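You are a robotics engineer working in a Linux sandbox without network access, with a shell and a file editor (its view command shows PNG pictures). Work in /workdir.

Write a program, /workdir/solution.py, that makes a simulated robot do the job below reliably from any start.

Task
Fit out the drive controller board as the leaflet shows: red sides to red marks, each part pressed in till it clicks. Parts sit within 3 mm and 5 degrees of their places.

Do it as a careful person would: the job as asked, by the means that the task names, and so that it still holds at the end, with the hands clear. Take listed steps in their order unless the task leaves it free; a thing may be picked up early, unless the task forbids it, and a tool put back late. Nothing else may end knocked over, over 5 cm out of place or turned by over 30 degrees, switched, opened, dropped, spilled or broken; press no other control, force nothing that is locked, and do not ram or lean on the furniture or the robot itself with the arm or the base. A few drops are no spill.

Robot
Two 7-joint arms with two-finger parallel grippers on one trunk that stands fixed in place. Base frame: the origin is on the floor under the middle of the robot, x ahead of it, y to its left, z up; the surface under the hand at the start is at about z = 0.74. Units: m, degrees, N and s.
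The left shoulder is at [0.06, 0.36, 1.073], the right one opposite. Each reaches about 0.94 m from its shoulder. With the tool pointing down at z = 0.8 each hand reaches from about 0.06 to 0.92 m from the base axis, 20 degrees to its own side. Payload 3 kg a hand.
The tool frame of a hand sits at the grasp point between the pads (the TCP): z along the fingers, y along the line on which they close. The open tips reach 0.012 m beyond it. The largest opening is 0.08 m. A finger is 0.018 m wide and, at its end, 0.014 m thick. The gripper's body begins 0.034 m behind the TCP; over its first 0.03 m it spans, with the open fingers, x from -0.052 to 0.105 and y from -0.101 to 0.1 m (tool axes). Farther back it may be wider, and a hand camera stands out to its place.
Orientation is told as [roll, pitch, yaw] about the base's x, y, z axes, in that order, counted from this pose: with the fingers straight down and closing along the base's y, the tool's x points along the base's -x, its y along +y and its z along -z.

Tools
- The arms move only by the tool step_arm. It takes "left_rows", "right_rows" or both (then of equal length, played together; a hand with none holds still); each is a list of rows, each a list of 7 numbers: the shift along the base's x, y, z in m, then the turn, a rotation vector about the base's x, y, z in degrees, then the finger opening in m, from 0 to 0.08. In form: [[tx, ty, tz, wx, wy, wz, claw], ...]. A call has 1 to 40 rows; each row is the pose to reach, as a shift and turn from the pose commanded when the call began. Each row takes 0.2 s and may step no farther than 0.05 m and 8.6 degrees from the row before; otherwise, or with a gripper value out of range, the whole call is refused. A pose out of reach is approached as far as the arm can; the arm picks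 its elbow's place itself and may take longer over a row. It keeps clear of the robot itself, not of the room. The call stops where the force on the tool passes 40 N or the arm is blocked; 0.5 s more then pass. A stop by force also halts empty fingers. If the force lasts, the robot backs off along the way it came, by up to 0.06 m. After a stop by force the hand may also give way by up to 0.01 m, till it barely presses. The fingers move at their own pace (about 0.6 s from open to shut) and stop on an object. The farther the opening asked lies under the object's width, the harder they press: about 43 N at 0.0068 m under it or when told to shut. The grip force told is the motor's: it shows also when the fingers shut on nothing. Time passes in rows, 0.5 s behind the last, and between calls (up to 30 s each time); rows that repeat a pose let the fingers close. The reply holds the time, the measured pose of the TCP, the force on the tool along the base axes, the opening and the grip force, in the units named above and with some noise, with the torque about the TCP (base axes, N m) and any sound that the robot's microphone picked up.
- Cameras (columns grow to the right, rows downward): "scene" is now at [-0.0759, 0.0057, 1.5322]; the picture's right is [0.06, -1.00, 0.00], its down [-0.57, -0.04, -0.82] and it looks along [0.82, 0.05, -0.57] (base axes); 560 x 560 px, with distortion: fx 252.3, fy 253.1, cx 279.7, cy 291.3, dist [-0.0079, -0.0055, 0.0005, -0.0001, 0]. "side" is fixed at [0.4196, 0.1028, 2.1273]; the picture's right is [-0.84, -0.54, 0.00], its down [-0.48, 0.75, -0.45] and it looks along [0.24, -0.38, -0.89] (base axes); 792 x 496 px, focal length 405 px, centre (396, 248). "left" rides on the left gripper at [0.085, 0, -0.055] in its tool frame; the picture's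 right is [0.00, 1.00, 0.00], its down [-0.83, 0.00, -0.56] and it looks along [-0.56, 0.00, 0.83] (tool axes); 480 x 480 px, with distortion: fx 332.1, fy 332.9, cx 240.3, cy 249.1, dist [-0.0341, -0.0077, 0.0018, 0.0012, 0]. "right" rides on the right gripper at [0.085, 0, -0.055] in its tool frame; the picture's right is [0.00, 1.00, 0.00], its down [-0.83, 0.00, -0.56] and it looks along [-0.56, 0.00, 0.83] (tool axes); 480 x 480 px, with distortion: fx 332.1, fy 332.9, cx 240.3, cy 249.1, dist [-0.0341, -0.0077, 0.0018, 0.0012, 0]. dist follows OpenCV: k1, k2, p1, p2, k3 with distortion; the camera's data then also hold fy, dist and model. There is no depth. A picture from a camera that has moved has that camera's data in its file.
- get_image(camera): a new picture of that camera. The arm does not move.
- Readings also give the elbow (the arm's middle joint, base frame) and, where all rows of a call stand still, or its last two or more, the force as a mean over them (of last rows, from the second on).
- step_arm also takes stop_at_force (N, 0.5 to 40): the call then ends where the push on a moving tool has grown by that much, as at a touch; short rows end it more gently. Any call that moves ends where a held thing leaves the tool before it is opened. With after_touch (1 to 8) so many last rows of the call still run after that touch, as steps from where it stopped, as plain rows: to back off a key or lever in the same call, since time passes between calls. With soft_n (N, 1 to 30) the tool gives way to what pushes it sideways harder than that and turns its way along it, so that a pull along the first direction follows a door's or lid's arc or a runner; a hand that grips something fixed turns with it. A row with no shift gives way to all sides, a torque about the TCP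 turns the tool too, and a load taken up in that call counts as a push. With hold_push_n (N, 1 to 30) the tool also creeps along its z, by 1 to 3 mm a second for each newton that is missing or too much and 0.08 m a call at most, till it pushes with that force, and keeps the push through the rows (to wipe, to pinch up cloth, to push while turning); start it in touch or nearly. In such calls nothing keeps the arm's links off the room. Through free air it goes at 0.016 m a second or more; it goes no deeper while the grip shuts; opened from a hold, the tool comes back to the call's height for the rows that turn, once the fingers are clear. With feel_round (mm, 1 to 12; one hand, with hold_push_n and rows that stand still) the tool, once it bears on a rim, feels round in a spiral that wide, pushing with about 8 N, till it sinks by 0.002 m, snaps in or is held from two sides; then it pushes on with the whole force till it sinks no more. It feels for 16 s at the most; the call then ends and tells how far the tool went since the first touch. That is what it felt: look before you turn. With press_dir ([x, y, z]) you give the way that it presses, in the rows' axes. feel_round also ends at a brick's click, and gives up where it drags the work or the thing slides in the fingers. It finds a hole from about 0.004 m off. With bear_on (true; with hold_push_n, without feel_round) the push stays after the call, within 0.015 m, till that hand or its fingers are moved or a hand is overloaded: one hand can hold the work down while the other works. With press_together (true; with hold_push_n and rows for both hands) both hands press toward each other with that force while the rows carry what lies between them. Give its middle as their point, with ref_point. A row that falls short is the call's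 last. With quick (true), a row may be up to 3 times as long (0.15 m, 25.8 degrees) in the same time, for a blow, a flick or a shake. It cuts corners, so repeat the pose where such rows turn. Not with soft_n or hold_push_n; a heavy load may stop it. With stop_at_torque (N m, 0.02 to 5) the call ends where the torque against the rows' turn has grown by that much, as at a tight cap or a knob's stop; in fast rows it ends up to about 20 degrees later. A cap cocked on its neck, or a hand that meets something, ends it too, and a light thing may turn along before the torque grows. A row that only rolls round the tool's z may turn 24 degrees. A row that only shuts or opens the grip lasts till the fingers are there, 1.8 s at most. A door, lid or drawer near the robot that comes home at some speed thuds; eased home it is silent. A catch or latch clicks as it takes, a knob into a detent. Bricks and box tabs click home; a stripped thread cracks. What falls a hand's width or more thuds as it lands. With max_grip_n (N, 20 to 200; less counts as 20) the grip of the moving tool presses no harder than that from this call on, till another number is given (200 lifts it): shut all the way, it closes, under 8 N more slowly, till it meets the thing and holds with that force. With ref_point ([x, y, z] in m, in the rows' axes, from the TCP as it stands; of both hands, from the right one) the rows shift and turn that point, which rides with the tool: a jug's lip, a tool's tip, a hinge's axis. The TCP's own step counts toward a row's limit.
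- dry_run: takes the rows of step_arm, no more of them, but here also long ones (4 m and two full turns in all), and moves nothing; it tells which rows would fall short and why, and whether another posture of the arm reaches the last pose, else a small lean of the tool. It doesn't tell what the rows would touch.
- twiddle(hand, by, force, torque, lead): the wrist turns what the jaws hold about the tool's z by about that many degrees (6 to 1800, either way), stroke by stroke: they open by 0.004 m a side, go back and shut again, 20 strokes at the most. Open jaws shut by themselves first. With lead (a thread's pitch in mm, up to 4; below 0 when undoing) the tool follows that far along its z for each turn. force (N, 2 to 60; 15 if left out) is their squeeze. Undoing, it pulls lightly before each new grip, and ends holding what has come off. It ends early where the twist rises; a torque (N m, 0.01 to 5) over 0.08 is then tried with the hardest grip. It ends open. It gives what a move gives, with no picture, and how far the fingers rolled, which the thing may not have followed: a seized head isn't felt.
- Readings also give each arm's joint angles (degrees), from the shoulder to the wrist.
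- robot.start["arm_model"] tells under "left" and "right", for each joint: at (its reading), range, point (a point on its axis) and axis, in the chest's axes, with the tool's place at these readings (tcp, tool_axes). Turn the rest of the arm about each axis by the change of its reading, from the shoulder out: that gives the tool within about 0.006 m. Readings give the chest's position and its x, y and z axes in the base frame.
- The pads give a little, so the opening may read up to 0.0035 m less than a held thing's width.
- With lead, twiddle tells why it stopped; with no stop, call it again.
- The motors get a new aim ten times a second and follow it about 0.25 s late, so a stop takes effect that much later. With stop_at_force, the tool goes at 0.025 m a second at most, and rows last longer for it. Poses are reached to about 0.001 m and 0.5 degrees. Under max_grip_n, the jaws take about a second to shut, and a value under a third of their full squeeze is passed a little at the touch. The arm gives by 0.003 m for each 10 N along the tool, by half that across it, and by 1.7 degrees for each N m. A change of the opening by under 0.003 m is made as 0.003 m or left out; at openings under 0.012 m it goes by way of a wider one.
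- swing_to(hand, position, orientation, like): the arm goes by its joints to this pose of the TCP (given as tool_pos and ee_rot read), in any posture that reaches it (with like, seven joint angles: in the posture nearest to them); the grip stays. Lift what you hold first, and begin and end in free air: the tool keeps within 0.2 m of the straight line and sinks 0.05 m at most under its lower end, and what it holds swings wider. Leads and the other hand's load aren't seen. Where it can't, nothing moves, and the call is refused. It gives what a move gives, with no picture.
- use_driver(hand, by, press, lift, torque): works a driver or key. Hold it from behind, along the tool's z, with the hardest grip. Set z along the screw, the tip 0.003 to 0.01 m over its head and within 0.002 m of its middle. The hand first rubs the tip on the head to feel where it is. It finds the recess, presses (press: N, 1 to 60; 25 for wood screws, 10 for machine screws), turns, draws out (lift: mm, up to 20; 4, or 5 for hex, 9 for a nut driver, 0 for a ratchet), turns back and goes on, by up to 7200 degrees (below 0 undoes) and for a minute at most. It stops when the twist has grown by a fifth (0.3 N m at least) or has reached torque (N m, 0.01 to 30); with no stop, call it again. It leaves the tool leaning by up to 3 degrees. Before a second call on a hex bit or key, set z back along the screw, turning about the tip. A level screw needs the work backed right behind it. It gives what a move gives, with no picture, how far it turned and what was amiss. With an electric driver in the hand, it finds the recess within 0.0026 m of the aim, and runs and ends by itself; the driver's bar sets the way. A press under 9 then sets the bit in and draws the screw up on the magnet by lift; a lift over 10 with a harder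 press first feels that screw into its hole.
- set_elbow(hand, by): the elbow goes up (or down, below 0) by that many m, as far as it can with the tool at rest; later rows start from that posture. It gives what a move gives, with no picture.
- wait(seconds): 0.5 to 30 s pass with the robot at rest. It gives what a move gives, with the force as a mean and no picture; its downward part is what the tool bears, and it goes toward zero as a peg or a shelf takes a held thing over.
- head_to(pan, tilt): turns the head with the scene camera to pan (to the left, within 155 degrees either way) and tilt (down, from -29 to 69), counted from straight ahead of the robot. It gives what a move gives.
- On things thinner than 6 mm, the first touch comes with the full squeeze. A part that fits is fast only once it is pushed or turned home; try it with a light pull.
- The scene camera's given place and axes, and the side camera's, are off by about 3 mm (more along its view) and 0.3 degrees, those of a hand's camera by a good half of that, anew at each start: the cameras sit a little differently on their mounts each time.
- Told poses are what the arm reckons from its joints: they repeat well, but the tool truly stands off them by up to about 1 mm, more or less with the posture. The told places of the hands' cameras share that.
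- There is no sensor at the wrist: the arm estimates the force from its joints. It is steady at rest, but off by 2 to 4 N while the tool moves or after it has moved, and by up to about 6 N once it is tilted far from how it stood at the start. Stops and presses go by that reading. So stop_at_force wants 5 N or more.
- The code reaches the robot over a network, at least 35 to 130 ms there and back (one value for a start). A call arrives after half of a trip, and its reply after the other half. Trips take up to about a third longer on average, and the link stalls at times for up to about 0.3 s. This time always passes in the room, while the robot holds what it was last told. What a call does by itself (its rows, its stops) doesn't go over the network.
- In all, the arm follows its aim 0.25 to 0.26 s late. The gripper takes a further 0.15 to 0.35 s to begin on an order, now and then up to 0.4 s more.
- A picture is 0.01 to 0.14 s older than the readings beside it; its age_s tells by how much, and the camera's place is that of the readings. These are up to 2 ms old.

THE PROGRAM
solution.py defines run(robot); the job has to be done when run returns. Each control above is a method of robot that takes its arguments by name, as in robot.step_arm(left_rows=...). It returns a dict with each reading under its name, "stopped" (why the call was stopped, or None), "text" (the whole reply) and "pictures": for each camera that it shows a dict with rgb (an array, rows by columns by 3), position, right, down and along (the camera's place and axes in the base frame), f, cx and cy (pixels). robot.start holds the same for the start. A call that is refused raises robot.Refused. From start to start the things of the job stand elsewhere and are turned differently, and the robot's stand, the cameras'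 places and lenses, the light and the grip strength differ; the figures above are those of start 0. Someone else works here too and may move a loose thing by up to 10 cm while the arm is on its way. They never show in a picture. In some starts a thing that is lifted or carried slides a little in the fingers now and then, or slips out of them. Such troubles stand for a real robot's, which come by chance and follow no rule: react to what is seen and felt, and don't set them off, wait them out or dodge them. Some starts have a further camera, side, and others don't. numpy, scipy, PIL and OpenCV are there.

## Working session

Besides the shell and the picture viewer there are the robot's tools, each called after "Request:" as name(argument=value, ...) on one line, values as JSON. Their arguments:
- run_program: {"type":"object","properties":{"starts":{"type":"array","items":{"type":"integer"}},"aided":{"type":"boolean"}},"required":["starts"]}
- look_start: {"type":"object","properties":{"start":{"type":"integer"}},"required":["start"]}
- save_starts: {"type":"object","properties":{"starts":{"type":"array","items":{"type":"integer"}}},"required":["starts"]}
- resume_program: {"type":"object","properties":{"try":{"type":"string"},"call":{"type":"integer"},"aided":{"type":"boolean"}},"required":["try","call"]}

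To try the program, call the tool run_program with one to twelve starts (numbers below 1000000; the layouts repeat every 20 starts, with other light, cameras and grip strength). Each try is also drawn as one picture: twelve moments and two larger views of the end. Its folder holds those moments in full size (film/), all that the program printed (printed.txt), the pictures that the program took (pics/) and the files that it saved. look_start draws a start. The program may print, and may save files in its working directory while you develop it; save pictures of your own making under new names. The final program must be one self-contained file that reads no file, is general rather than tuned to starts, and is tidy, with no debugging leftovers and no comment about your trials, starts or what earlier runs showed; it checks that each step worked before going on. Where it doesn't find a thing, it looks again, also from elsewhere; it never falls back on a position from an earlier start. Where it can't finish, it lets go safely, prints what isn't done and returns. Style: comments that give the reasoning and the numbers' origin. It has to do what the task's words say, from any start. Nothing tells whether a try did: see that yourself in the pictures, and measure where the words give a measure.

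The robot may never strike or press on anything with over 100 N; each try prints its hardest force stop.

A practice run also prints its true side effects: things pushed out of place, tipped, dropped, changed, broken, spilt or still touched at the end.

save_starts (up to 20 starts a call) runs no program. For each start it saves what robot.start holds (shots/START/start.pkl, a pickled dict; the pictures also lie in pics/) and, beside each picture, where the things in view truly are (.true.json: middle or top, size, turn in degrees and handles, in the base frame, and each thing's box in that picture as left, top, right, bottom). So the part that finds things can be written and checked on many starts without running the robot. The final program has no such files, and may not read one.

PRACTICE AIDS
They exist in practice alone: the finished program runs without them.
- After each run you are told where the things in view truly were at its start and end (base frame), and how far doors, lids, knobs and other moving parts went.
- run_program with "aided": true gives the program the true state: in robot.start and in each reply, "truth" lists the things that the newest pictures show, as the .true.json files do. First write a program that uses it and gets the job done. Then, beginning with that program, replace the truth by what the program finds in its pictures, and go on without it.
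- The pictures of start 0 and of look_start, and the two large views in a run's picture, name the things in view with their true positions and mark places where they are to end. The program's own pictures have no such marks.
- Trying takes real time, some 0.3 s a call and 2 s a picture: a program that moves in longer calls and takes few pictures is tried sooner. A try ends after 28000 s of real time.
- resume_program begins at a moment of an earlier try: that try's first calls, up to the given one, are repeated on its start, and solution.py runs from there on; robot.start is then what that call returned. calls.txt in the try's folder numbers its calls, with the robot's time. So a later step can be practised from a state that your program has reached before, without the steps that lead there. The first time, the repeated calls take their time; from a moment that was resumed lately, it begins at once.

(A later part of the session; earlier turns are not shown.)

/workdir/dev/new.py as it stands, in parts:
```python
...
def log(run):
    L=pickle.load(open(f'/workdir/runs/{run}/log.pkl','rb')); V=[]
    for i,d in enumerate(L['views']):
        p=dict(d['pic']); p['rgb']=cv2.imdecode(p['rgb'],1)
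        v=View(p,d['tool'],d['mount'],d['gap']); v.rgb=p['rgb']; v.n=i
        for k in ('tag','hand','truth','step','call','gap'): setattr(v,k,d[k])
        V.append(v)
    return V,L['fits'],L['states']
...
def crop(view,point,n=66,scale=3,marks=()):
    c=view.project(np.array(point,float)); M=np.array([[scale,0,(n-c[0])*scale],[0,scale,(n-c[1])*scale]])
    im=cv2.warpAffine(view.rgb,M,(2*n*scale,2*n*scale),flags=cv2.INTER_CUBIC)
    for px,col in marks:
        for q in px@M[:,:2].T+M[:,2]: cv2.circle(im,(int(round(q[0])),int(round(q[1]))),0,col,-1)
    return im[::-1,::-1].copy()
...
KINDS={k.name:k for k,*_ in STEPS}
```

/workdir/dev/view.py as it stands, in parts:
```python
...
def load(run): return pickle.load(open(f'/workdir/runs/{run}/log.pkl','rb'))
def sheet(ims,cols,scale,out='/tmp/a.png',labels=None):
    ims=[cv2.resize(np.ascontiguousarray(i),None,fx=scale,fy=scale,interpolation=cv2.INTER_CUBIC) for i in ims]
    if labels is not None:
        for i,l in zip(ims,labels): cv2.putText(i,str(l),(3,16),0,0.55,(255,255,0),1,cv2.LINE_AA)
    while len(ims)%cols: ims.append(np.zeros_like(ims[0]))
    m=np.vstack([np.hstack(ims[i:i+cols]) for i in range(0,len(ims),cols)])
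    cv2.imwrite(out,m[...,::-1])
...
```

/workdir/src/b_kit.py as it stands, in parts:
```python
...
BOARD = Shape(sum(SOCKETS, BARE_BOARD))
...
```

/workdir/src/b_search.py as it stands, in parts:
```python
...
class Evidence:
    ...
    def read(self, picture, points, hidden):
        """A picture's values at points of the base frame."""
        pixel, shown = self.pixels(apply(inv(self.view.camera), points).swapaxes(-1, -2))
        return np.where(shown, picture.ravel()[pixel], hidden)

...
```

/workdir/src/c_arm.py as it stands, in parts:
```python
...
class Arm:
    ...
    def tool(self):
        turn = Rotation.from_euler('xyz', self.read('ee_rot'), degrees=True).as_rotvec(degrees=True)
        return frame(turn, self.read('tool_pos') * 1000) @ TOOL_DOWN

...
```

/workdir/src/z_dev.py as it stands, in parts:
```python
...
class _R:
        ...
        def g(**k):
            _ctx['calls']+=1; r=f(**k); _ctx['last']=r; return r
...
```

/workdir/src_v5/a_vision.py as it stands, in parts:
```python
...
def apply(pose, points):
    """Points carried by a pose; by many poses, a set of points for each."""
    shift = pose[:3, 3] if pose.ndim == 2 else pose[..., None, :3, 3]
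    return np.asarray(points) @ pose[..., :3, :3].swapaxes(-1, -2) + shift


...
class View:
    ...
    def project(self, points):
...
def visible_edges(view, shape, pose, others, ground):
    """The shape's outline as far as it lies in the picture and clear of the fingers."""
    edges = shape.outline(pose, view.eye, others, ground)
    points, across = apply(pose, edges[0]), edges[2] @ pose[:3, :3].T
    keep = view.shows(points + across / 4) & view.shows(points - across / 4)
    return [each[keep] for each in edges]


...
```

Request:
run_program(starts=[56,57,58,59,60,61,62,63,64,65,66,67])

```text
start 56: the program ran to its end; ended at 795 s after 564 calls; force stops 1, the hardest at 40 N; side effects: none; picture: runs/018_start56/film.png
truly, at the start (base frame, m): drive controller board middle [0.692, -0.055, 0.769], turned -90.0 degrees; purple driver module middle [0.762, 0.23, 0.761], turned -90.0 degrees; green terminal block middle [0.826, 0.23, 0.762], turned -90.0 degrees; purple driver module middle [0.762, 0.188, 0.761], turned -90.0 degrees; green terminal block middle [0.826, 0.188, 0.762], turned -90.0 degrees; purple driver module middle [0.762, 0.146, 0.761], turned -90.0 degrees; green terminal block middle [0.826, 0.146, 0.762], turned -90.0 degrees; purple driver module middle [0.762, 0.104, 0.761], turned -90.0 degrees; green terminal block middle [0.826, 0.104, 0.762], turned -90.0 degrees; orange terminal block middle [0.826, -0.34, 0.762], turned -90.0 degrees; red fuse middle [0.824, -0.215, 0.763], turned -90.0 degrees; blue fuse middle [0.824, -0.253, 0.763], turned -90.0 degrees; yellow fuse middle [0.824, -0.291, 0.763], turned -90.0 degrees; blue processor module middle [0.702, 0.205, 0.758], turned -90.0 degrees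; black radio module middle [0.702, 0.125, 0.758], turned -90.0 degrees; grey relay middle [0.757, -0.235, 0.77], turned -90.0 degrees
truly, at the end (base frame, m): drive controller board middle [0.694, -0.055, 0.769], turned -90.0 degrees; purple driver module middle [0.717, 0.035, 0.779], turned -90.0 degrees; green terminal block middle [0.756, -0.005, 0.779], turned -90.0 degrees; purple driver module middle [0.716, -0.045, 0.779], turned -90.0 degrees; green terminal block middle [0.756, -0.085, 0.779], turned -90.0 degrees; purple driver module middle [0.716, -0.085, 0.78], turned -90.0 degrees; green terminal block middle [0.756, -0.045, 0.779], turned -90.0 degrees; purple driver module middle [0.716, -0.005, 0.78], turned -90.0 degrees; green terminal block middle [0.757, 0.035, 0.779], turned -90.0 degrees; orange terminal block middle [0.756, -0.139, 0.779], turned -90.0 degrees; red fuse middle [0.718, -0.117, 0.78], turned -90.0 degrees; blue fuse middle [0.718, -0.139, 0.78], turned -90.0 degrees; blue processor module middle [0.678, 0.024, 0.777], turned -90.0 degrees; black radio module middle [0.678, -0.041, 0.777], turned -90.0 degrees; grey relay middle [0.678, -0.145, 0.787], turned -90.0 degrees; grey relay middle [0.678, -0.099, 0.787], turned -90.0 degrees
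real 1640 s, 564 calls; elbows [369, 366];

start 57: the program ran to its end; ended at 834 s after 570 calls; force stops 1, the hardest at 40 N; side effects: none; picture: runs/018_start57/film.png
truly, at the start (base frame, m): drive controller board middle [0.692, -0.055, 0.769], turned -90.0 degrees; purple driver module middle [0.762, 0.23, 0.761], turned -90.0 degrees; green terminal block middle [0.826, 0.23, 0.762], turned -90.0 degrees; purple driver module middle [0.762, 0.188, 0.761], turned -90.0 degrees; green terminal block middle [0.826, 0.188, 0.762], turned -90.0 degrees; purple driver module middle [0.762, 0.146, 0.761], turned -90.0 degrees; green terminal block middle [0.826, 0.146, 0.762], turned -90.0 degrees; purple driver module middle [0.762, 0.104, 0.761], turned -90.0 degrees; green terminal block middle [0.826, 0.104, 0.762], turned -90.0 degrees; orange terminal block middle [0.826, -0.34, 0.762], turned -90.0 degrees; red fuse middle [0.824, -0.215, 0.763], turned -90.0 degrees; blue fuse middle [0.824, -0.253, 0.763], turned -90.0 degrees; yellow fuse middle [0.824, -0.291, 0.763], turned -90.0 degrees; blue processor module middle [0.702, 0.206, 0.758], turned -90.0 degrees; black radio module middle [0.702, 0.125, 0.758], turned -90.0 degrees; grey relay middle [0.757, -0.235, 0.77], turned -90.0 degrees
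truly, at the end (base frame, m): drive controller board middle [0.694, -0.055, 0.769], turned -90.0 degrees; purple driver module middle [0.716, -0.085, 0.779], turned -90.0 degrees; green terminal block middle [0.756, -0.005, 0.779], turned -90.0 degrees; purple driver module middle [0.716, -0.005, 0.78], turned -90.0 degrees; green terminal block middle [0.756, 0.035, 0.779], turned -90.0 degrees; purple driver module middle [0.716, -0.045, 0.78], turned -90.0 degrees; green terminal block middle [0.756, -0.045, 0.779], turned -90.0 degrees; purple driver module middle [0.716, 0.035, 0.779], turned -90.0 degrees; green terminal block middle [0.756, -0.085, 0.779], turned -90.0 degrees; orange terminal block middle [0.756, -0.139, 0.779], turned -90.0 degrees; red fuse middle [0.718, -0.117, 0.78], turned -90.0 degrees; blue fuse middle [0.718, -0.139, 0.78], turned -90.0 degrees; yellow fuse middle [0.718, -0.161, 0.78], turned -90.0 degrees; blue processor module middle [0.678, 0.024, 0.777], turned -90.0 degrees; black radio module middle [0.678, -0.041, 0.777], turned -90.0 degrees; grey relay middle [0.678, -0.099, 0.787], turned -90.0 degrees
real 1734 s, 570 calls; elbows [370, 365];

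start 58: the program ran to its end; ended at 785 s after 568 calls; force stops 0; side effects: none; picture: runs/018_start58/film.png
truly, at the start (base frame, m): drive controller board middle [0.692, -0.055, 0.769], turned -90.0 degrees; purple driver module middle [0.762, 0.23, 0.761], turned -90.0 degrees; green terminal block middle [0.826, 0.23, 0.762], turned -90.0 degrees; purple driver module middle [0.762, 0.188, 0.761], turned -90.0 degrees; green terminal block middle [0.826, 0.188, 0.762], turned -90.0 degrees; purple driver module middle [0.762, 0.146, 0.761], turned -90.0 degrees; green terminal block middle [0.826, 0.146, 0.762], turned -90.0 degrees; purple driver module middle [0.762, 0.104, 0.761], turned -90.0 degrees; green terminal block middle [0.826, 0.104, 0.762], turned -90.0 degrees; orange terminal block middle [0.826, -0.34, 0.762], turned -90.0 degrees; red fuse middle [0.824, -0.215, 0.763], turned -90.0 degrees; blue fuse middle [0.824, -0.253, 0.763], turned -90.0 degrees; yellow fuse middle [0.824, -0.291, 0.763], turned -90.0 degrees; blue processor module middle [0.702, 0.205, 0.758], turned -90.0 degrees; black radio module middle [0.702, 0.125, 0.758], turned -90.0 degrees; grey relay middle [0.757, -0.235, 0.77], turned -90.0 degrees
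truly, at the end (base frame, m): drive controller board middle [0.694, -0.055, 0.769], turned -90.0 degrees; purple driver module middle [0.716, -0.005, 0.779], turned -90.0 degrees; green terminal block middle [0.756, 0.035, 0.779], turned -90.0 degrees; purple driver module middle [0.716, 0.035, 0.78], turned -91.0 degrees; green terminal block middle [0.756, -0.005, 0.779], turned -90.0 degrees; purple driver module middle [0.716, -0.045, 0.78], turned -90.0 degrees; green terminal block middle [0.756, -0.045, 0.779], turned -90.0 degrees; purple driver module middle [0.716, -0.085, 0.78], turned -91.0 degrees; green terminal block middle [0.756, -0.085, 0.779], turned -90.0 degrees; orange terminal block middle [0.756, -0.139, 0.779], turned -90.0 degrees; red fuse middle [0.718, -0.117, 0.78], turned -90.0 degrees; blue fuse middle [0.718, -0.139, 0.78], turned -90.0 degrees; blue processor module middle [0.678, 0.023, 0.777], turned -90.0 degrees; black radio module middle [0.678, -0.041, 0.777], turned -90.0 degrees; grey relay middle [0.678, -0.099, 0.787], turned -90.0 degrees; grey relay middle [0.678, -0.145, 0.787], turned -90.0 degrees
real 1609 s, 568 calls; elbows [369, 366];

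start 59: the program ran to its end; ended at 787 s after 562 calls; force stops 2, the hardest at 40 N; side effects: none; picture: runs/018_start59/film.png
truly, at the start (base frame, m): drive controller board middle [0.692, -0.055, 0.769], turned -90.0 degrees; purple driver module middle [0.762, 0.23, 0.761], turned -90.0 degrees; green terminal block middle [0.826, 0.23, 0.762], turned -90.0 degrees; purple driver module middle [0.762, 0.188, 0.761], turned -90.0 degrees; green terminal block middle [0.826, 0.188, 0.762], turned -90.0 degrees; purple driver module middle [0.762, 0.146, 0.761], turned -90.0 degrees; green terminal block middle [0.826, 0.146, 0.762], turned -90.0 degrees; purple driver module middle [0.762, 0.104, 0.761], turned -90.0 degrees; green terminal block middle [0.826, 0.104, 0.762], turned -90.0 degrees; orange terminal block middle [0.826, -0.34, 0.762], turned -90.0 degrees; red fuse middle [0.824, -0.215, 0.763], turned -90.0 degrees; blue fuse middle [0.824, -0.253, 0.763], turned -90.0 degrees; yellow fuse middle [0.824, -0.291, 0.763], turned -90.0 degrees; blue processor module middle [0.702, 0.206, 0.758], turned -90.0 degrees; black radio module middle [0.702, 0.125, 0.758], turned -90.0 degrees; grey relay middle [0.757, -0.235, 0.77], turned -90.0 degrees
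truly, at the end (base frame, m): drive controller board middle [0.693, -0.055, 0.769], turned -90.0 degrees; purple driver module middle [0.715, -0.005, 0.779], turned -90.0 degrees; green terminal block middle [0.755, -0.005, 0.779], turned -90.0 degrees; purple driver module middle [0.715, 0.035, 0.78], turned -90.0 degrees; green terminal block middle [0.755, -0.085, 0.779], turned -90.0 degrees; purple driver module middle [0.715, -0.045, 0.779], turned -90.0 degrees; green terminal block middle [0.755, -0.045, 0.779], turned -90.0 degrees; purple driver module middle [0.715, -0.085, 0.779], turned -90.0 degrees; green terminal block middle [0.755, 0.035, 0.779], turned -90.0 degrees; orange terminal block middle [0.755, -0.139, 0.779], turned -90.0 degrees; red fuse middle [0.718, -0.117, 0.78], turned -90.0 degrees; blue fuse middle [0.718, -0.139, 0.78], turned -90.0 degrees; blue processor module middle [0.677, 0.023, 0.777], turned -90.0 degrees; black radio module middle [0.677, -0.041, 0.777], turned -90.0 degrees; grey relay middle [0.678, -0.099, 0.787], turned -90.0 degrees; grey relay middle [0.678, -0.145, 0.787], turned -90.0 degrees
real 1693 s, 562 calls; elbows [369, 366];

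start 60: the program ran to its end; ended at 804 s after 567 calls; force stops 1, the hardest at 40 N; side effects: none; picture: runs/018_start60/film.png
truly, at the start (base frame, m): drive controller board middle [0.692, -0.055, 0.769], turned -90.0 degrees; purple driver module middle [0.762, 0.23, 0.761], turned -90.0 degrees; green terminal block middle [0.826, 0.23, 0.762], turned -90.0 degrees; purple driver module middle [0.762, 0.188, 0.761], turned -90.0 degrees; green terminal block middle [0.826, 0.188, 0.762], turned -90.0 degrees; purple driver module middle [0.762, 0.146, 0.761], turned -90.0 degrees; green terminal block middle [0.826, 0.146, 0.762], turned -90.0 degrees; purple driver module middle [0.762, 0.104, 0.761], turned -90.0 degrees; green terminal block middle [0.826, 0.104, 0.762], turned -90.0 degrees; orange terminal block middle [0.826, -0.34, 0.762], turned -90.0 degrees; red fuse middle [0.824, -0.215, 0.763], turned -90.0 degrees; blue fuse middle [0.824, -0.253, 0.763], turned -90.0 degrees; yellow fuse middle [0.824, -0.291, 0.763], turned -90.0 degrees; blue processor module middle [0.702, 0.206, 0.758], turned -90.0 degrees; black radio module middle [0.702, 0.125, 0.758], turned -90.0 degrees; grey relay middle [0.757, -0.235, 0.77], turned -90.0 degrees
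truly, at the end (base frame, m): drive controller board middle [0.693, -0.055, 0.769], turned -90.0 degrees; purple driver module middle [0.715, -0.085, 0.779], turned -90.0 degrees; green terminal block middle [0.755, -0.005, 0.779], turned -90.0 degrees; purple driver module middle [0.715, -0.045, 0.779], turned -90.0 degrees; green terminal block middle [0.755, 0.035, 0.779], turned -90.0 degrees; purple driver module middle [0.715, 0.035, 0.779], turned -90.0 degrees; green terminal block middle [0.755, -0.045, 0.779], turned -90.0 degrees; purple driver module middle [0.715, -0.005, 0.78], turned -90.0 degrees; green terminal block middle [0.755, -0.085, 0.779], turned -90.0 degrees; orange terminal block middle [0.755, -0.139, 0.779], turned -90.0 degrees; red fuse middle [0.718, -0.117, 0.78], turned -90.0 degrees; blue fuse middle [0.718, -0.139, 0.78], turned -90.0 degrees; yellow fuse middle [0.718, -0.161, 0.78], turned -90.0 degrees; blue processor module middle [0.677, 0.024, 0.777], turned -90.0 degrees; black radio module middle [0.677, -0.041, 0.777], turned -90.0 degrees; grey relay middle [0.678, -0.145, 0.787], turned -90.0 degrees
real 1637 s, 567 calls; elbows [369, 366];

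start 61: the program ran to its end; ended at 802 s after 577 calls; force stops 1, the hardest at 40 N; side effects: none; picture: runs/018_start61/film.png
truly, at the start (base frame, m): drive controller board middle [0.695, -0.06, 0.769], turned -87.0 degrees; purple driver module middle [0.751, 0.228, 0.761], turned -87.0 degrees; green terminal block middle [0.815, 0.231, 0.762], turned -87.0 degrees; purple driver module middle [0.753, 0.186, 0.761], turned -87.0 degrees; green terminal block middle [0.817, 0.189, 0.762], turned -87.0 degrees; purple driver module middle [0.755, 0.144, 0.761], turned -87.0 degrees; green terminal block middle [0.819, 0.147, 0.762], turned -87.0 degrees; purple driver module middle [0.757, 0.102, 0.761], turned -87.0 degrees; green terminal block middle [0.821, 0.105, 0.762], turned -87.0 degrees; orange terminal block middle [0.842, -0.339, 0.762], turned -87.0 degrees; red fuse middle [0.834, -0.214, 0.763], turned -87.0 degrees; blue fuse middle [0.836, -0.252, 0.763], turned -87.0 degrees; yellow fuse middle [0.838, -0.29, 0.763], turned -87.0 degrees; blue processor module middle [0.692, 0.201, 0.758], turned -87.0 degrees; black radio module middle [0.696, 0.12, 0.758], turned -87.0 degrees; grey relay middle [0.768, -0.237, 0.77], turned -87.0 degrees
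truly, at the end (base frame, m): drive controller board middle [0.695, -0.061, 0.769], turned -87.0 degrees; purple driver module middle [0.715, -0.01, 0.78], turned -87.0 degrees; green terminal block middle [0.753, 0.032, 0.779], turned -87.0 degrees; purple driver module middle [0.713, 0.03, 0.78], turned -88.0 degrees; green terminal block middle [0.755, -0.008, 0.779], turned -87.0 degrees; purple driver module middle [0.717, -0.05, 0.779], turned -87.0 degrees; green terminal block middle [0.759, -0.087, 0.779], turned -87.0 degrees; purple driver module middle [0.719, -0.089, 0.78], turned -87.0 degrees; green terminal block middle [0.757, -0.048, 0.779], turned -87.0 degrees; red fuse middle [0.722, -0.121, 0.78], turned -87.0 degrees; blue fuse middle [0.724, -0.143, 0.78], turned -87.0 degrees; blue processor module middle [0.675, 0.017, 0.777], turned -87.0 degrees; black radio module middle [0.679, -0.047, 0.777], turned -87.0 degrees; grey relay middle [0.684, -0.151, 0.787], turned -88.0 degrees; grey relay middle [0.682, -0.105, 0.787], turned -87.0 degrees; teal display module middle [0.639, 0.009, 0.777], turned -87.0 degrees
real 1658 s, 577 calls; elbows [370, 366];

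start 62: the program ran to its end; ended at 926 s after 633 calls; force stops 0; side effects: none; picture: runs/018_start62/film.png
truly, at the start (base frame, m): drive controller board middle [0.692, -0.055, 0.769], turned -90.0 degrees; purple driver module middle [0.762, 0.23, 0.761], turned -90.0 degrees; green terminal block middle [0.826, 0.23, 0.762], turned -90.0 degrees; purple driver module middle [0.762, 0.188, 0.761], turned -90.0 degrees; green terminal block middle [0.826, 0.188, 0.762], turned -90.0 degrees; purple driver module middle [0.762, 0.146, 0.761], turned -90.0 degrees; green terminal block middle [0.826, 0.146, 0.762], turned -90.0 degrees; purple driver module middle [0.762, 0.104, 0.761], turned -90.0 degrees; green terminal block middle [0.826, 0.104, 0.762], turned -90.0 degrees; orange terminal block middle [0.826, -0.34, 0.762], turned -90.0 degrees; red fuse middle [0.824, -0.215, 0.763], turned -90.0 degrees; blue fuse middle [0.824, -0.253, 0.763], turned -90.0 degrees; yellow fuse middle [0.824, -0.291, 0.763], turned -90.0 degrees; blue processor module middle [0.702, 0.205, 0.758], turned -90.0 degrees; black radio module middle [0.702, 0.125, 0.758], turned -90.0 degrees; grey relay middle [0.757, -0.235, 0.77], turned -90.0 degrees
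truly, at the end (base frame, m): drive controller board middle [0.693, -0.058, 0.769], turned -91.0 degrees; purple driver module middle [0.714, -0.089, 0.779], turned -91.0 degrees; green terminal block middle [0.756, 0.031, 0.779], turned -91.0 degrees; purple driver module middle [0.716, 0.031, 0.779], turned -91.0 degrees; green terminal block middle [0.755, -0.009, 0.779], turned -91.0 degrees; purple driver module middle [0.715, -0.009, 0.779], turned -91.0 degrees; green terminal block middle [0.755, -0.049, 0.779], turned -91.0 degrees; purple driver module middle [0.715, -0.049, 0.78], turned -91.0 degrees; green terminal block middle [0.754, -0.089, 0.779], turned -91.0 degrees; orange terminal block middle [0.754, -0.143, 0.779], turned -91.0 degrees; red fuse middle [0.716, -0.121, 0.78], turned -90.0 degrees; blue fuse middle [0.716, -0.143, 0.78], turned -90.0 degrees; blue processor module middle [0.677, 0.021, 0.777], turned -91.0 degrees; black radio module middle [0.677, -0.044, 0.777], turned -91.0 degrees; grey relay middle [0.676, -0.102, 0.787], turned -91.0 degrees; grey relay middle [0.676, -0.148, 0.787], turned -90.0 degrees
real 1834 s, 633 calls; elbows [374, 373]; MOTOR 2:slipoutfing GYRO:gripmiss

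start 63: the program ran to its end; ended at 855 s after 587 calls; force stops 0; side effects: none; picture: runs/018_start63/film.png
truly, at the start (base frame, m): drive controller board middle [0.692, -0.055, 0.769], turned -90.0 degrees; purple driver module middle [0.762, 0.23, 0.761], turned -90.0 degrees; green terminal block middle [0.826, 0.23, 0.762], turned -90.0 degrees; purple driver module middle [0.762, 0.188, 0.761], turned -90.0 degrees; green terminal block middle [0.826, 0.188, 0.762], turned -90.0 degrees; purple driver module middle [0.762, 0.146, 0.761], turned -90.0 degrees; green terminal block middle [0.826, 0.146, 0.762], turned -90.0 degrees; purple driver module middle [0.762, 0.104, 0.761], turned -90.0 degrees; green terminal block middle [0.826, 0.104, 0.762], turned -90.0 degrees; orange terminal block middle [0.826, -0.34, 0.762], turned -90.0 degrees; red fuse middle [0.824, -0.215, 0.763], turned -90.0 degrees; blue fuse middle [0.824, -0.253, 0.763], turned -90.0 degrees; yellow fuse middle [0.824, -0.291, 0.763], turned -90.0 degrees; blue processor module middle [0.702, 0.205, 0.758], turned -90.0 degrees; black radio module middle [0.702, 0.125, 0.758], turned -90.0 degrees; grey relay middle [0.757, -0.235, 0.77], turned -90.0 degrees
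truly, at the end (base frame, m): drive controller board middle [0.693, -0.055, 0.769], turned -90.0 degrees; purple driver module middle [0.715, -0.085, 0.779], turned -90.0 degrees; green terminal block middle [0.755, -0.045, 0.779], turned -90.0 degrees; purple driver module middle [0.715, 0.034, 0.78], turned -90.0 degrees; green terminal block middle [0.755, -0.005, 0.779], turned -90.0 degrees; purple driver module middle [0.715, -0.005, 0.779], turned -90.0 degrees; green terminal block middle [0.755, 0.035, 0.779], turned -90.0 degrees; purple driver module middle [0.715, -0.045, 0.78], turned -90.0 degrees; green terminal block middle [0.755, -0.085, 0.779], turned -90.0 degrees; orange terminal block middle [0.755, -0.139, 0.779], turned -90.0 degrees; red fuse middle [0.717, -0.117, 0.78], turned -90.0 degrees; blue fuse middle [0.717, -0.139, 0.78], turned -90.0 degrees; blue processor module middle [0.677, 0.023, 0.777], turned -89.0 degrees; black radio module middle [0.677, -0.041, 0.777], turned -90.0 degrees; grey relay middle [0.677, -0.099, 0.787], turned -90.0 degrees; grey relay middle [0.677, -0.145, 0.787], turned -90.0 degrees
real 1680 s, 587 calls; elbows [371, 366]; MOTOR 3:slipoutfing

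start 64: the program ran to its end; ended at 788 s after 561 calls; force stops 0; side effects: none; picture: runs/018_start64/film.png
truly, at the start (base frame, m): drive controller board middle [0.697, -0.065, 0.769], turned -89.0 degrees; purple driver module middle [0.763, 0.22, 0.761], turned -89.0 degrees; green terminal block middle [0.827, 0.221, 0.762], turned -89.0 degrees; purple driver module middle [0.763, 0.178, 0.761], turned -89.0 degrees; green terminal block middle [0.827, 0.179, 0.762], turned -89.0 degrees; purple driver module middle [0.764, 0.136, 0.761], turned -89.0 degrees; green terminal block middle [0.828, 0.137, 0.762], turned -89.0 degrees; purple driver module middle [0.764, 0.095, 0.761], turned -89.0 degrees; green terminal block middle [0.829, 0.095, 0.762], turned -89.0 degrees; orange terminal block middle [0.835, -0.349, 0.762], turned -89.0 degrees; red fuse middle [0.831, -0.224, 0.763], turned -89.0 degrees; blue fuse middle [0.832, -0.262, 0.763], turned -89.0 degrees; yellow fuse middle [0.832, -0.3, 0.763], turned -89.0 degrees; blue processor module middle [0.703, 0.195, 0.758], turned -89.0 degrees; black radio module middle [0.704, 0.115, 0.758], turned -89.0 degrees; grey relay middle [0.764, -0.245, 0.77], turned -89.0 degrees
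truly, at the end (base frame, m): drive controller board middle [0.698, -0.066, 0.769], turned -89.0 degrees; purple driver module middle [0.719, -0.016, 0.779], turned -89.0 degrees; green terminal block middle [0.759, 0.025, 0.779], turned -89.0 degrees; purple driver module middle [0.719, 0.024, 0.78], turned -89.0 degrees; green terminal block middle [0.759, -0.015, 0.779], turned -89.0 degrees; purple driver module middle [0.72, -0.096, 0.779], turned -89.0 degrees; green terminal block middle [0.76, -0.055, 0.779], turned -89.0 degrees; purple driver module middle [0.72, -0.056, 0.779], turned -89.0 degrees; green terminal block middle [0.76, -0.095, 0.779], turned -89.0 degrees; orange terminal block middle [0.761, -0.149, 0.779], turned -90.0 degrees; red fuse middle [0.723, -0.128, 0.78], turned -89.0 degrees; blue fuse middle [0.723, -0.15, 0.78], turned -89.0 degrees; blue processor module middle [0.681, 0.012, 0.777], turned -89.0 degrees; black radio module middle [0.682, -0.052, 0.777], turned -89.0 degrees; grey relay middle [0.683, -0.11, 0.787], turned -89.0 degrees; grey relay middle [0.684, -0.156, 0.787], turned -89.0 degrees
real 1691 s, 561 calls; elbows [370, 366];

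start 65: the program ran to its end; ended at 821 s after 593 calls; force stops 2, the hardest at 40 N; side effects: none; picture: runs/018_start65/film.png
truly, at the start (base frame, m): drive controller board middle [0.692, -0.055, 0.769], turned -90.0 degrees; purple driver module middle [0.762, 0.23, 0.761], turned -90.0 degrees; green terminal block middle [0.826, 0.23, 0.762], turned -90.0 degrees; purple driver module middle [0.762, 0.188, 0.761], turned -90.0 degrees; green terminal block middle [0.826, 0.188, 0.762], turned -90.0 degrees; purple driver module middle [0.762, 0.146, 0.761], turned -90.0 degrees; green terminal block middle [0.826, 0.146, 0.762], turned -90.0 degrees; purple driver module middle [0.762, 0.104, 0.761], turned -90.0 degrees; green terminal block middle [0.826, 0.104, 0.762], turned -90.0 degrees; orange terminal block middle [0.826, -0.34, 0.762], turned -90.0 degrees; red fuse middle [0.824, -0.215, 0.763], turned -90.0 degrees; blue fuse middle [0.824, -0.253, 0.763], turned -90.0 degrees; yellow fuse middle [0.824, -0.291, 0.763], turned -90.0 degrees; blue processor module middle [0.702, 0.206, 0.758], turned -90.0 degrees; black radio module middle [0.702, 0.125, 0.758], turned -90.0 degrees; grey relay middle [0.757, -0.235, 0.77], turned -90.0 degrees
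truly, at the end (base frame, m): drive controller board middle [0.692, -0.054, 0.769], turned -90.0 degrees; purple driver module middle [0.714, -0.044, 0.779], turned -90.0 degrees; green terminal block middle [0.753, 0.036, 0.779], turned -90.0 degrees; purple driver module middle [0.713, 0.036, 0.78], turned -90.0 degrees; green terminal block middle [0.753, -0.004, 0.779], turned -90.0 degrees; purple driver module middle [0.714, -0.084, 0.779], turned -90.0 degrees; green terminal block middle [0.754, -0.044, 0.779], turned -90.0 degrees; purple driver module middle [0.713, -0.004, 0.78], turned -90.0 degrees; green terminal block middle [0.754, -0.084, 0.779], turned -90.0 degrees; orange terminal block middle [0.754, -0.138, 0.779], turned -90.0 degrees; red fuse middle [0.716, -0.116, 0.78], turned -90.0 degrees; blue fuse middle [0.717, -0.138, 0.78], turned -90.0 degrees; blue processor module middle [0.675, 0.024, 0.777], turned -90.0 degrees; black radio module middle [0.676, -0.041, 0.777], turned -90.0 degrees; grey relay middle [0.676, -0.098, 0.787], turned -90.0 degrees; grey relay middle [0.677, -0.144, 0.787], turned -90.0 degrees
real 1844 s, 593 calls; elbows [369, 365];

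start 66: the program ran to its end; ended at 944 s after 669 calls; force stops 0; side effects: none; picture: runs/018_start66/film.png
truly, at the start (base frame, m): drive controller board middle [0.693, -0.047, 0.769], turned -90.0 degrees; purple driver module middle [0.764, 0.237, 0.761], turned -90.0 degrees; green terminal block middle [0.828, 0.237, 0.762], turned -90.0 degrees; purple driver module middle [0.764, 0.195, 0.761], turned -90.0 degrees; green terminal block middle [0.828, 0.195, 0.762], turned -90.0 degrees; purple driver module middle [0.764, 0.153, 0.761], turned -90.0 degrees; green terminal block middle [0.828, 0.153, 0.762], turned -90.0 degrees; purple driver module middle [0.763, 0.111, 0.761], turned -90.0 degrees; green terminal block middle [0.828, 0.111, 0.762], turned -90.0 degrees; orange terminal block middle [0.826, -0.333, 0.762], turned -90.0 degrees; red fuse middle [0.825, -0.208, 0.763], turned -90.0 degrees; blue fuse middle [0.824, -0.246, 0.763], turned -90.0 degrees; yellow fuse middle [0.824, -0.284, 0.763], turned -90.0 degrees; blue processor module middle [0.704, 0.213, 0.758], turned -90.0 degrees; black radio module middle [0.704, 0.133, 0.758], turned -90.0 degrees; grey relay middle [0.758, -0.228, 0.77], turned -90.0 degrees
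truly, at the end (base frame, m): drive controller board middle [0.695, -0.047, 0.769], turned -90.0 degrees; purple driver module middle [0.718, 0.042, 0.78], turned -90.0 degrees; green terminal block middle [0.758, 0.042, 0.779], turned -90.0 degrees; purple driver module middle [0.717, 0.002, 0.78], turned -90.0 degrees; green terminal block middle [0.757, 0.002, 0.779], turned -90.0 degrees; purple driver module middle [0.717, -0.038, 0.779], turned -90.0 degrees; green terminal block middle [0.757, -0.078, 0.779], turned -90.0 degrees; purple driver module middle [0.717, -0.078, 0.78], turned -90.0 degrees; green terminal block middle [0.757, -0.038, 0.779], turned -90.0 degrees; orange terminal block middle [0.757, -0.132, 0.779], turned -90.0 degrees; red fuse middle [0.72, -0.109, 0.78], turned -90.0 degrees; blue fuse middle [0.719, -0.131, 0.78], turned -90.0 degrees; blue processor module middle [0.68, 0.031, 0.777], turned -90.0 degrees; black radio module middle [0.679, -0.033, 0.777], turned -91.0 degrees; grey relay middle [0.68, -0.137, 0.787], turned -90.0 degrees; grey relay middle [0.68, -0.091, 0.787], turned -90.0 degrees
real 2124 s, 669 calls; elbows [370, 364];

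start 67: the program ran to its end; ended at 1071 s after 715 calls; force stops 0; side effects: none; picture: runs/018_start67/film.png
truly, at the start (base frame, m): drive controller board middle [0.692, -0.055, 0.769], turned -90.0 degrees; purple driver module middle [0.762, 0.23, 0.761], turned -90.0 degrees; green terminal block middle [0.826, 0.23, 0.762], turned -90.0 degrees; purple driver module middle [0.762, 0.188, 0.761], turned -90.0 degrees; green terminal block middle [0.826, 0.188, 0.762], turned -90.0 degrees; purple driver module middle [0.762, 0.146, 0.761], turned -90.0 degrees; green terminal block middle [0.826, 0.146, 0.762], turned -90.0 degrees; purple driver module middle [0.762, 0.104, 0.761], turned -90.0 degrees; green terminal block middle [0.826, 0.104, 0.762], turned -90.0 degrees; orange terminal block middle [0.826, -0.34, 0.762], turned -90.0 degrees; red fuse middle [0.824, -0.215, 0.763], turned -90.0 degrees; blue fuse middle [0.824, -0.253, 0.763], turned -90.0 degrees; yellow fuse middle [0.824, -0.291, 0.763], turned -90.0 degrees; blue processor module middle [0.702, 0.205, 0.758], turned -90.0 degrees; black radio module middle [0.702, 0.125, 0.758], turned -90.0 degrees; grey relay middle [0.757, -0.235, 0.77], turned -90.0 degrees
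truly, at the end (base frame, m): drive controller board middle [0.694, -0.055, 0.769], turned -90.0 degrees; purple driver module middle [0.716, -0.005, 0.78], turned -90.0 degrees; green terminal block middle [0.755, 0.036, 0.779], turned -90.0 degrees; purple driver module middle [0.715, 0.035, 0.779], turned -90.0 degrees; green terminal block middle [0.756, -0.004, 0.779], turned -90.0 degrees; purple driver module middle [0.716, -0.085, 0.779], turned -90.0 degrees; green terminal block middle [0.756, -0.044, 0.779], turned -90.0 degrees; purple driver module middle [0.716, -0.045, 0.78], turned -90.0 degrees; green terminal block middle [0.756, -0.084, 0.779], turned -90.0 degrees; orange terminal block middle [0.756, -0.138, 0.779], turned -90.0 degrees; red fuse middle [0.718, -0.117, 0.78], turned -90.0 degrees; blue fuse middle [0.718, -0.139, 0.78], turned -90.0 degrees; blue processor module middle [0.677, 0.024, 0.777], turned -90.0 degrees; black radio module middle [0.678, -0.041, 0.777], turned -90.0 degrees; grey relay middle [0.678, -0.099, 0.788], turned -90.0 degrees; grey relay middle [0.678, -0.145, 0.787], turned -90.0 degrees
real 2408 s, 715 calls; elbows [371, 366];
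```

```bash
cd /workdir && python dev/tr.py 018_start62,018_start66,018_start67 odd 420 | cut -c1-430; grep -h "STOP" <(for s in 56 57 59 60 61 65; do python dev/tr.py 018_start$s all 600; done) | cut -c1-200; cat > dev/endpics.py <<'E'
import sys,pickle,cv2,numpy as np
# endpics.py RUN...: the last hand picture of each run, side by side
ims=[]
for run in sys.argv[1:]:
    import glob
    fs=sorted(glob.glob(f'/workdir/runs/{run}/pics/*.png'),key=lambda f:int(f.split('/')[-1].split('_')[0]))
    fs=[f for f in fs if 'left' in f or 'right' in f]
    im=cv2.imread(fs[-1])[::-1,::-1][120:400].copy(); cv2.putText(im,run,(4,14),0,.5,(0,255,255)); ims.append(im)
while len(ims)%3: ims.append(ims[0]*0)
cv2.imwrite('/tmp/a.png',np.vstack([np.hstack(ims[i:i+3]) for i in range(0,len(ims),3)]))
E
ls runs/018_start56/pics | tail -4; python dev/endpics.py $(ls runs | grep ^018)
```

```text
== 018_start62
MOTOR 2 #95 gap20.5 LLL{!part slipped ou}  SLIP(land<insert) {S0r110 1.51 t0[-50 62 12]} PP 6.8:1 7.0:7 7.2:12 8.1:17* |8.0 
GYRO #470 gap0.0 gap30.0 {!grip missed} {S1r110 1.49 t2[167 -72 -10]} {S2r20 1.39 t1[167 -72 -11]} {MOVE 0.0 r x w22.1 L1 SOCK L0} gap21.3 LLLLL 2.0:11 |2.0 LLLLLL 2.5:11 4.0:14 4.5:20 |4.5 P 4.7:7 5.6:12 7.3:16* |6.8 
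== 018_start66
DRIVE 2 #210 gap7.9 LLLLLL 1.0:15 1.3:19 |1.3 LL 2.1:10 2.2:16 2.3:21 2.8:28 3.2:33 |3.1 LL 2.6:10 2.7:16 2.8:23 2.9:29 3.1:34 |3.0 LLLLL 2.4:10 2.6:14 3.4:20 7.7:18* |7.6 
DRIVE 3 #269 gap7.9 LLLLL 1.8:11 1.9:17 |1.8 LLL 1.9:11 2.2:15 2.6:21 4.2:25 8.0:25* |8.0 
10 A #333 gap4.2 LL 2.6:10 2.7:15 2.7:22 2.8:29 2.9:36 |2.9 LLLL 2.7:10 2.7:16 2.8:22 2.9:28 3.0:36 |3.0 LLLLL 1.7:12 1.8:16 1.9:24 |1.8 LLL 3.2:10 4.4:11 8.0:14* |8.0 
20 A #418 gap4.2 LL 3.5:7 3.5:14 3.5:21 3.6:28 3.6:34 |3.5 LLLL 3.4:6 3.7:12 8.9:10* |8.9 
== 018_start67
PACK #37 gap15.3 LL 2.7:10 2.7:16 |3.3 LLLLL 7.1:2 7.3:9 7.5:15 7.6:22 8.5:25* |8.4 
10 A #292 gap4.2 LL 1.4:12 1.5:18 |1.1 LL 1.6:13 1.7:18 1.7:25 |1.5 LL 0.8:11 0.9:16 0.9:23 |0.8 LL 1.9:12 2.0:18 2.1:24 2.1:30 |2.1 LLLLL 1.2:13 1.2:19 1.3:25 |1.0 LL 1.7:11 1.9:17 1.9:23 2.1:30 |2.1 LL 1.0:12 1.1:18 1.2:25 |1.2 LLLL 0.8:12 0.9:18 1.2:26 |1.2 LL 2.0:11 2.0:18 2.1:24 2.2:30 |2.2 LLLLL 2.0:13 2.1:18 2.1:24 2.3:30 2.4:37 |2.4 LLL 1.4:12 1.4:19 1.4:25 1.5:31 |1.4 LLLL 1.7:12 1.7:18 1.8:24 1.8:31 |1.8 LL
20 A #461 gap4.2 LLL 2.2:11 2.3:16 2.4:24 2.5:29 2.6:36 |2.6 LLLLLL 3.0:11 3.1:17 3.2:24 3.3:31 4.1:36 |4.3 P 1.6:12 2.1:16 3.1:20 4.2:23 8.2:22* |8.0 
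PROCESSOR #383 gap44.2 LLLLL 2.9:8 3.1:15 5.2:19 7.9:2*STOP |7.9 
20 A #338 gap4.1 LL 3.2:8 3.6:13 6.0:18 8.8:0*STOP |8.8 
DRIVE 2 #208 gap8.1 LLL 2.5:9 2.7:14 3.0:20 5.1:23 8.0:1*STOP |8.0 
DRIVE 1 #182 gap7.9 LLLLLL 3.2:7 3.4:12 5.3:15 7.9:0*STOP |7.9 
DRIVE 3 #236 gap7.9 LLL 2.6:7 3.1:13 4.6:16 8.0:2*STOP |8.0 
596_right.json
596_right.png
612_right.json
612_right.png
```

View /tmp/a.png

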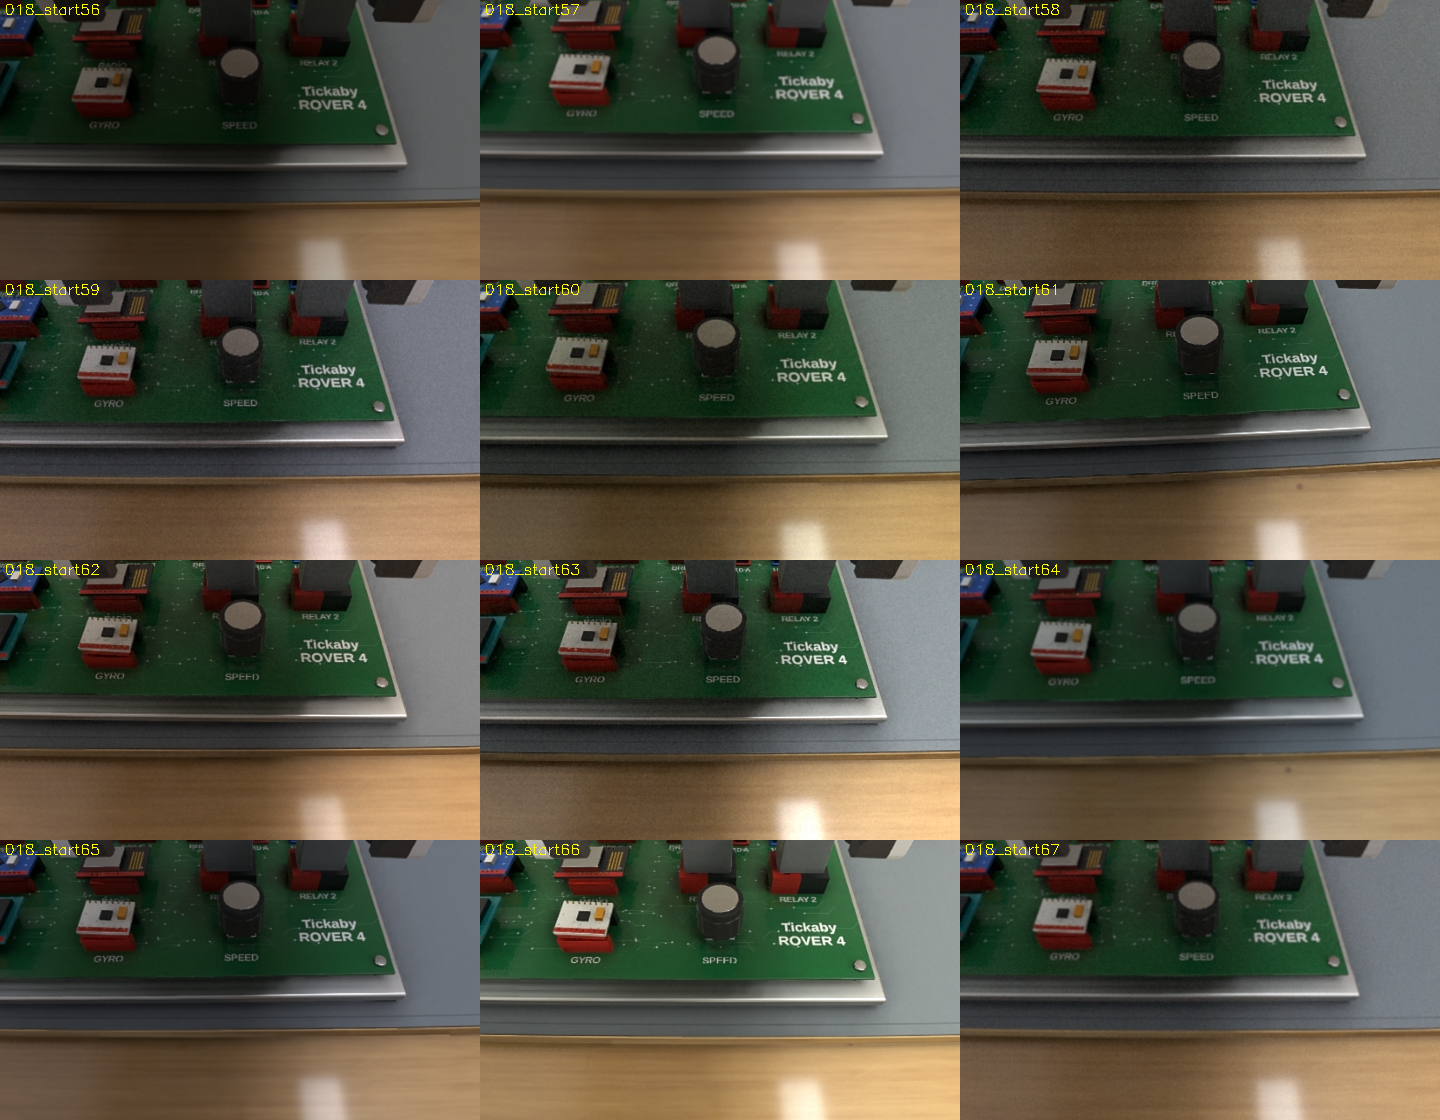

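```bash
cd /workdir && python dev/tr.py 018_start67 "10 A" 2000 | cut -c400-; awk '/===== 10 A/,/===== 15 A/' runs/018_start67/trace.txt | grep "FIT red" | awk 'NR<=2 || (NR-2)%4==1' | head -9 | cut -c1-150; for r in runs/018_* runs/012_*; do python dev/tr.py $(basename $r) all 3000 | awk -F'#' 'NR>1{n=gsub(/L+ /,"&"); if(n>2) printf "%s:%d ",$1,n}'; done; echo; export OMP_NUM_THREADS=1; python - <<'E'
exec(open('/workdir/dev/new.py').read())
rows=[]
for run in ('018_start67','018_start66'):
    V,F,St=log(run)
    fs=[f for f in F if f['step']=='10 A' and f['in_hand']][::4]; row=[]
    for f in (fs[0],fs[1],fs[-1]):
        v=V[f['views'][0]]; b=[g for g in F if g['views']==f['views'] and g['name']=='BOARD'][0]['pose']; sh=KINDS['red fuse'].shape; pose=v.tool@f['pose']
        P=visible_edges(v,sh,pose,[(BOARD,b),(v.fingers,v.tool)],'board')[0]; Q=visible_edges(v,BOARD,b,[(sh,pose),(v.fingers,v.tool)],'mat')[0]
        row.append(crop(v,apply(pose,(0,0,6)),55,4,[(v.project(apply(pose,P)),(255,255,0)),(v.project(apply(b,Q)),(0,255,255))]))
    rows.append(np.hstack(row))
cv2.imwrite('/tmp/a.png',np.vstack(rows)[...,::-1])
E
```

```text
1.8:24 1.8:31 |1.8 LLLL 1.8:9 2.1:15 6.0:14* |6.9 
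  FIT red fuse pick<advance [46] d [-0.09 -0.    0.08 -0.31  0.05  0.01] sup 1.00 at [ 822.9  -215.45  754.44]
  FIT red fuse pick<advance [46, 47] d [-0.1  -0.    0.11 -0.26  0.07  0.03] sup 0.91 at [ 822.92 -215.5   754.46]
  FIT red fuse measure<insert [48] d [-0.09  0.01 -0.   -0.03  0.02  0.09] sup 0.45 at [-0.65  0.03 21.64]
  FIT red fuse measure<insert [49] d [-0.02  0.02  0.02  0.09  0.01  0.02] sup 0.40 at [-0.66 -0.06 21.62]
  FIT red fuse measure<insert [50] d [-0.04  0.    0.01  0.03  0.01  0.02] sup 0.45 at [-0.66 -0.1  21.6 ]
  FIT red fuse measure<insert [51] d [-0.03  0.    0.01  0.03  0.01  0.02] sup 0.54 at [-0.67 -0.12 21.58]
  FIT red fuse measure<insert [52] d [-0.01  0.    0.    0.01  0.   -0.  ] sup 0.45 at [-0.67 -0.13 21.58]
  FIT red fuse measure<insert [53] d [-0.05 -0.01  0.   -0.02  0.01  0.01] sup 0.52 at [-0.68 -0.11 21.57]
  FIT red fuse measure<insert [54] d [-0.04  0.01  0.01  0.09  0.01  0.05] sup 0.53 at [-0.69 -0.2  21.52]
10 A :4 DRIVE 2 :4 10 A :4 10 A :13 MOTOR 3 :4 10 A :4 
```

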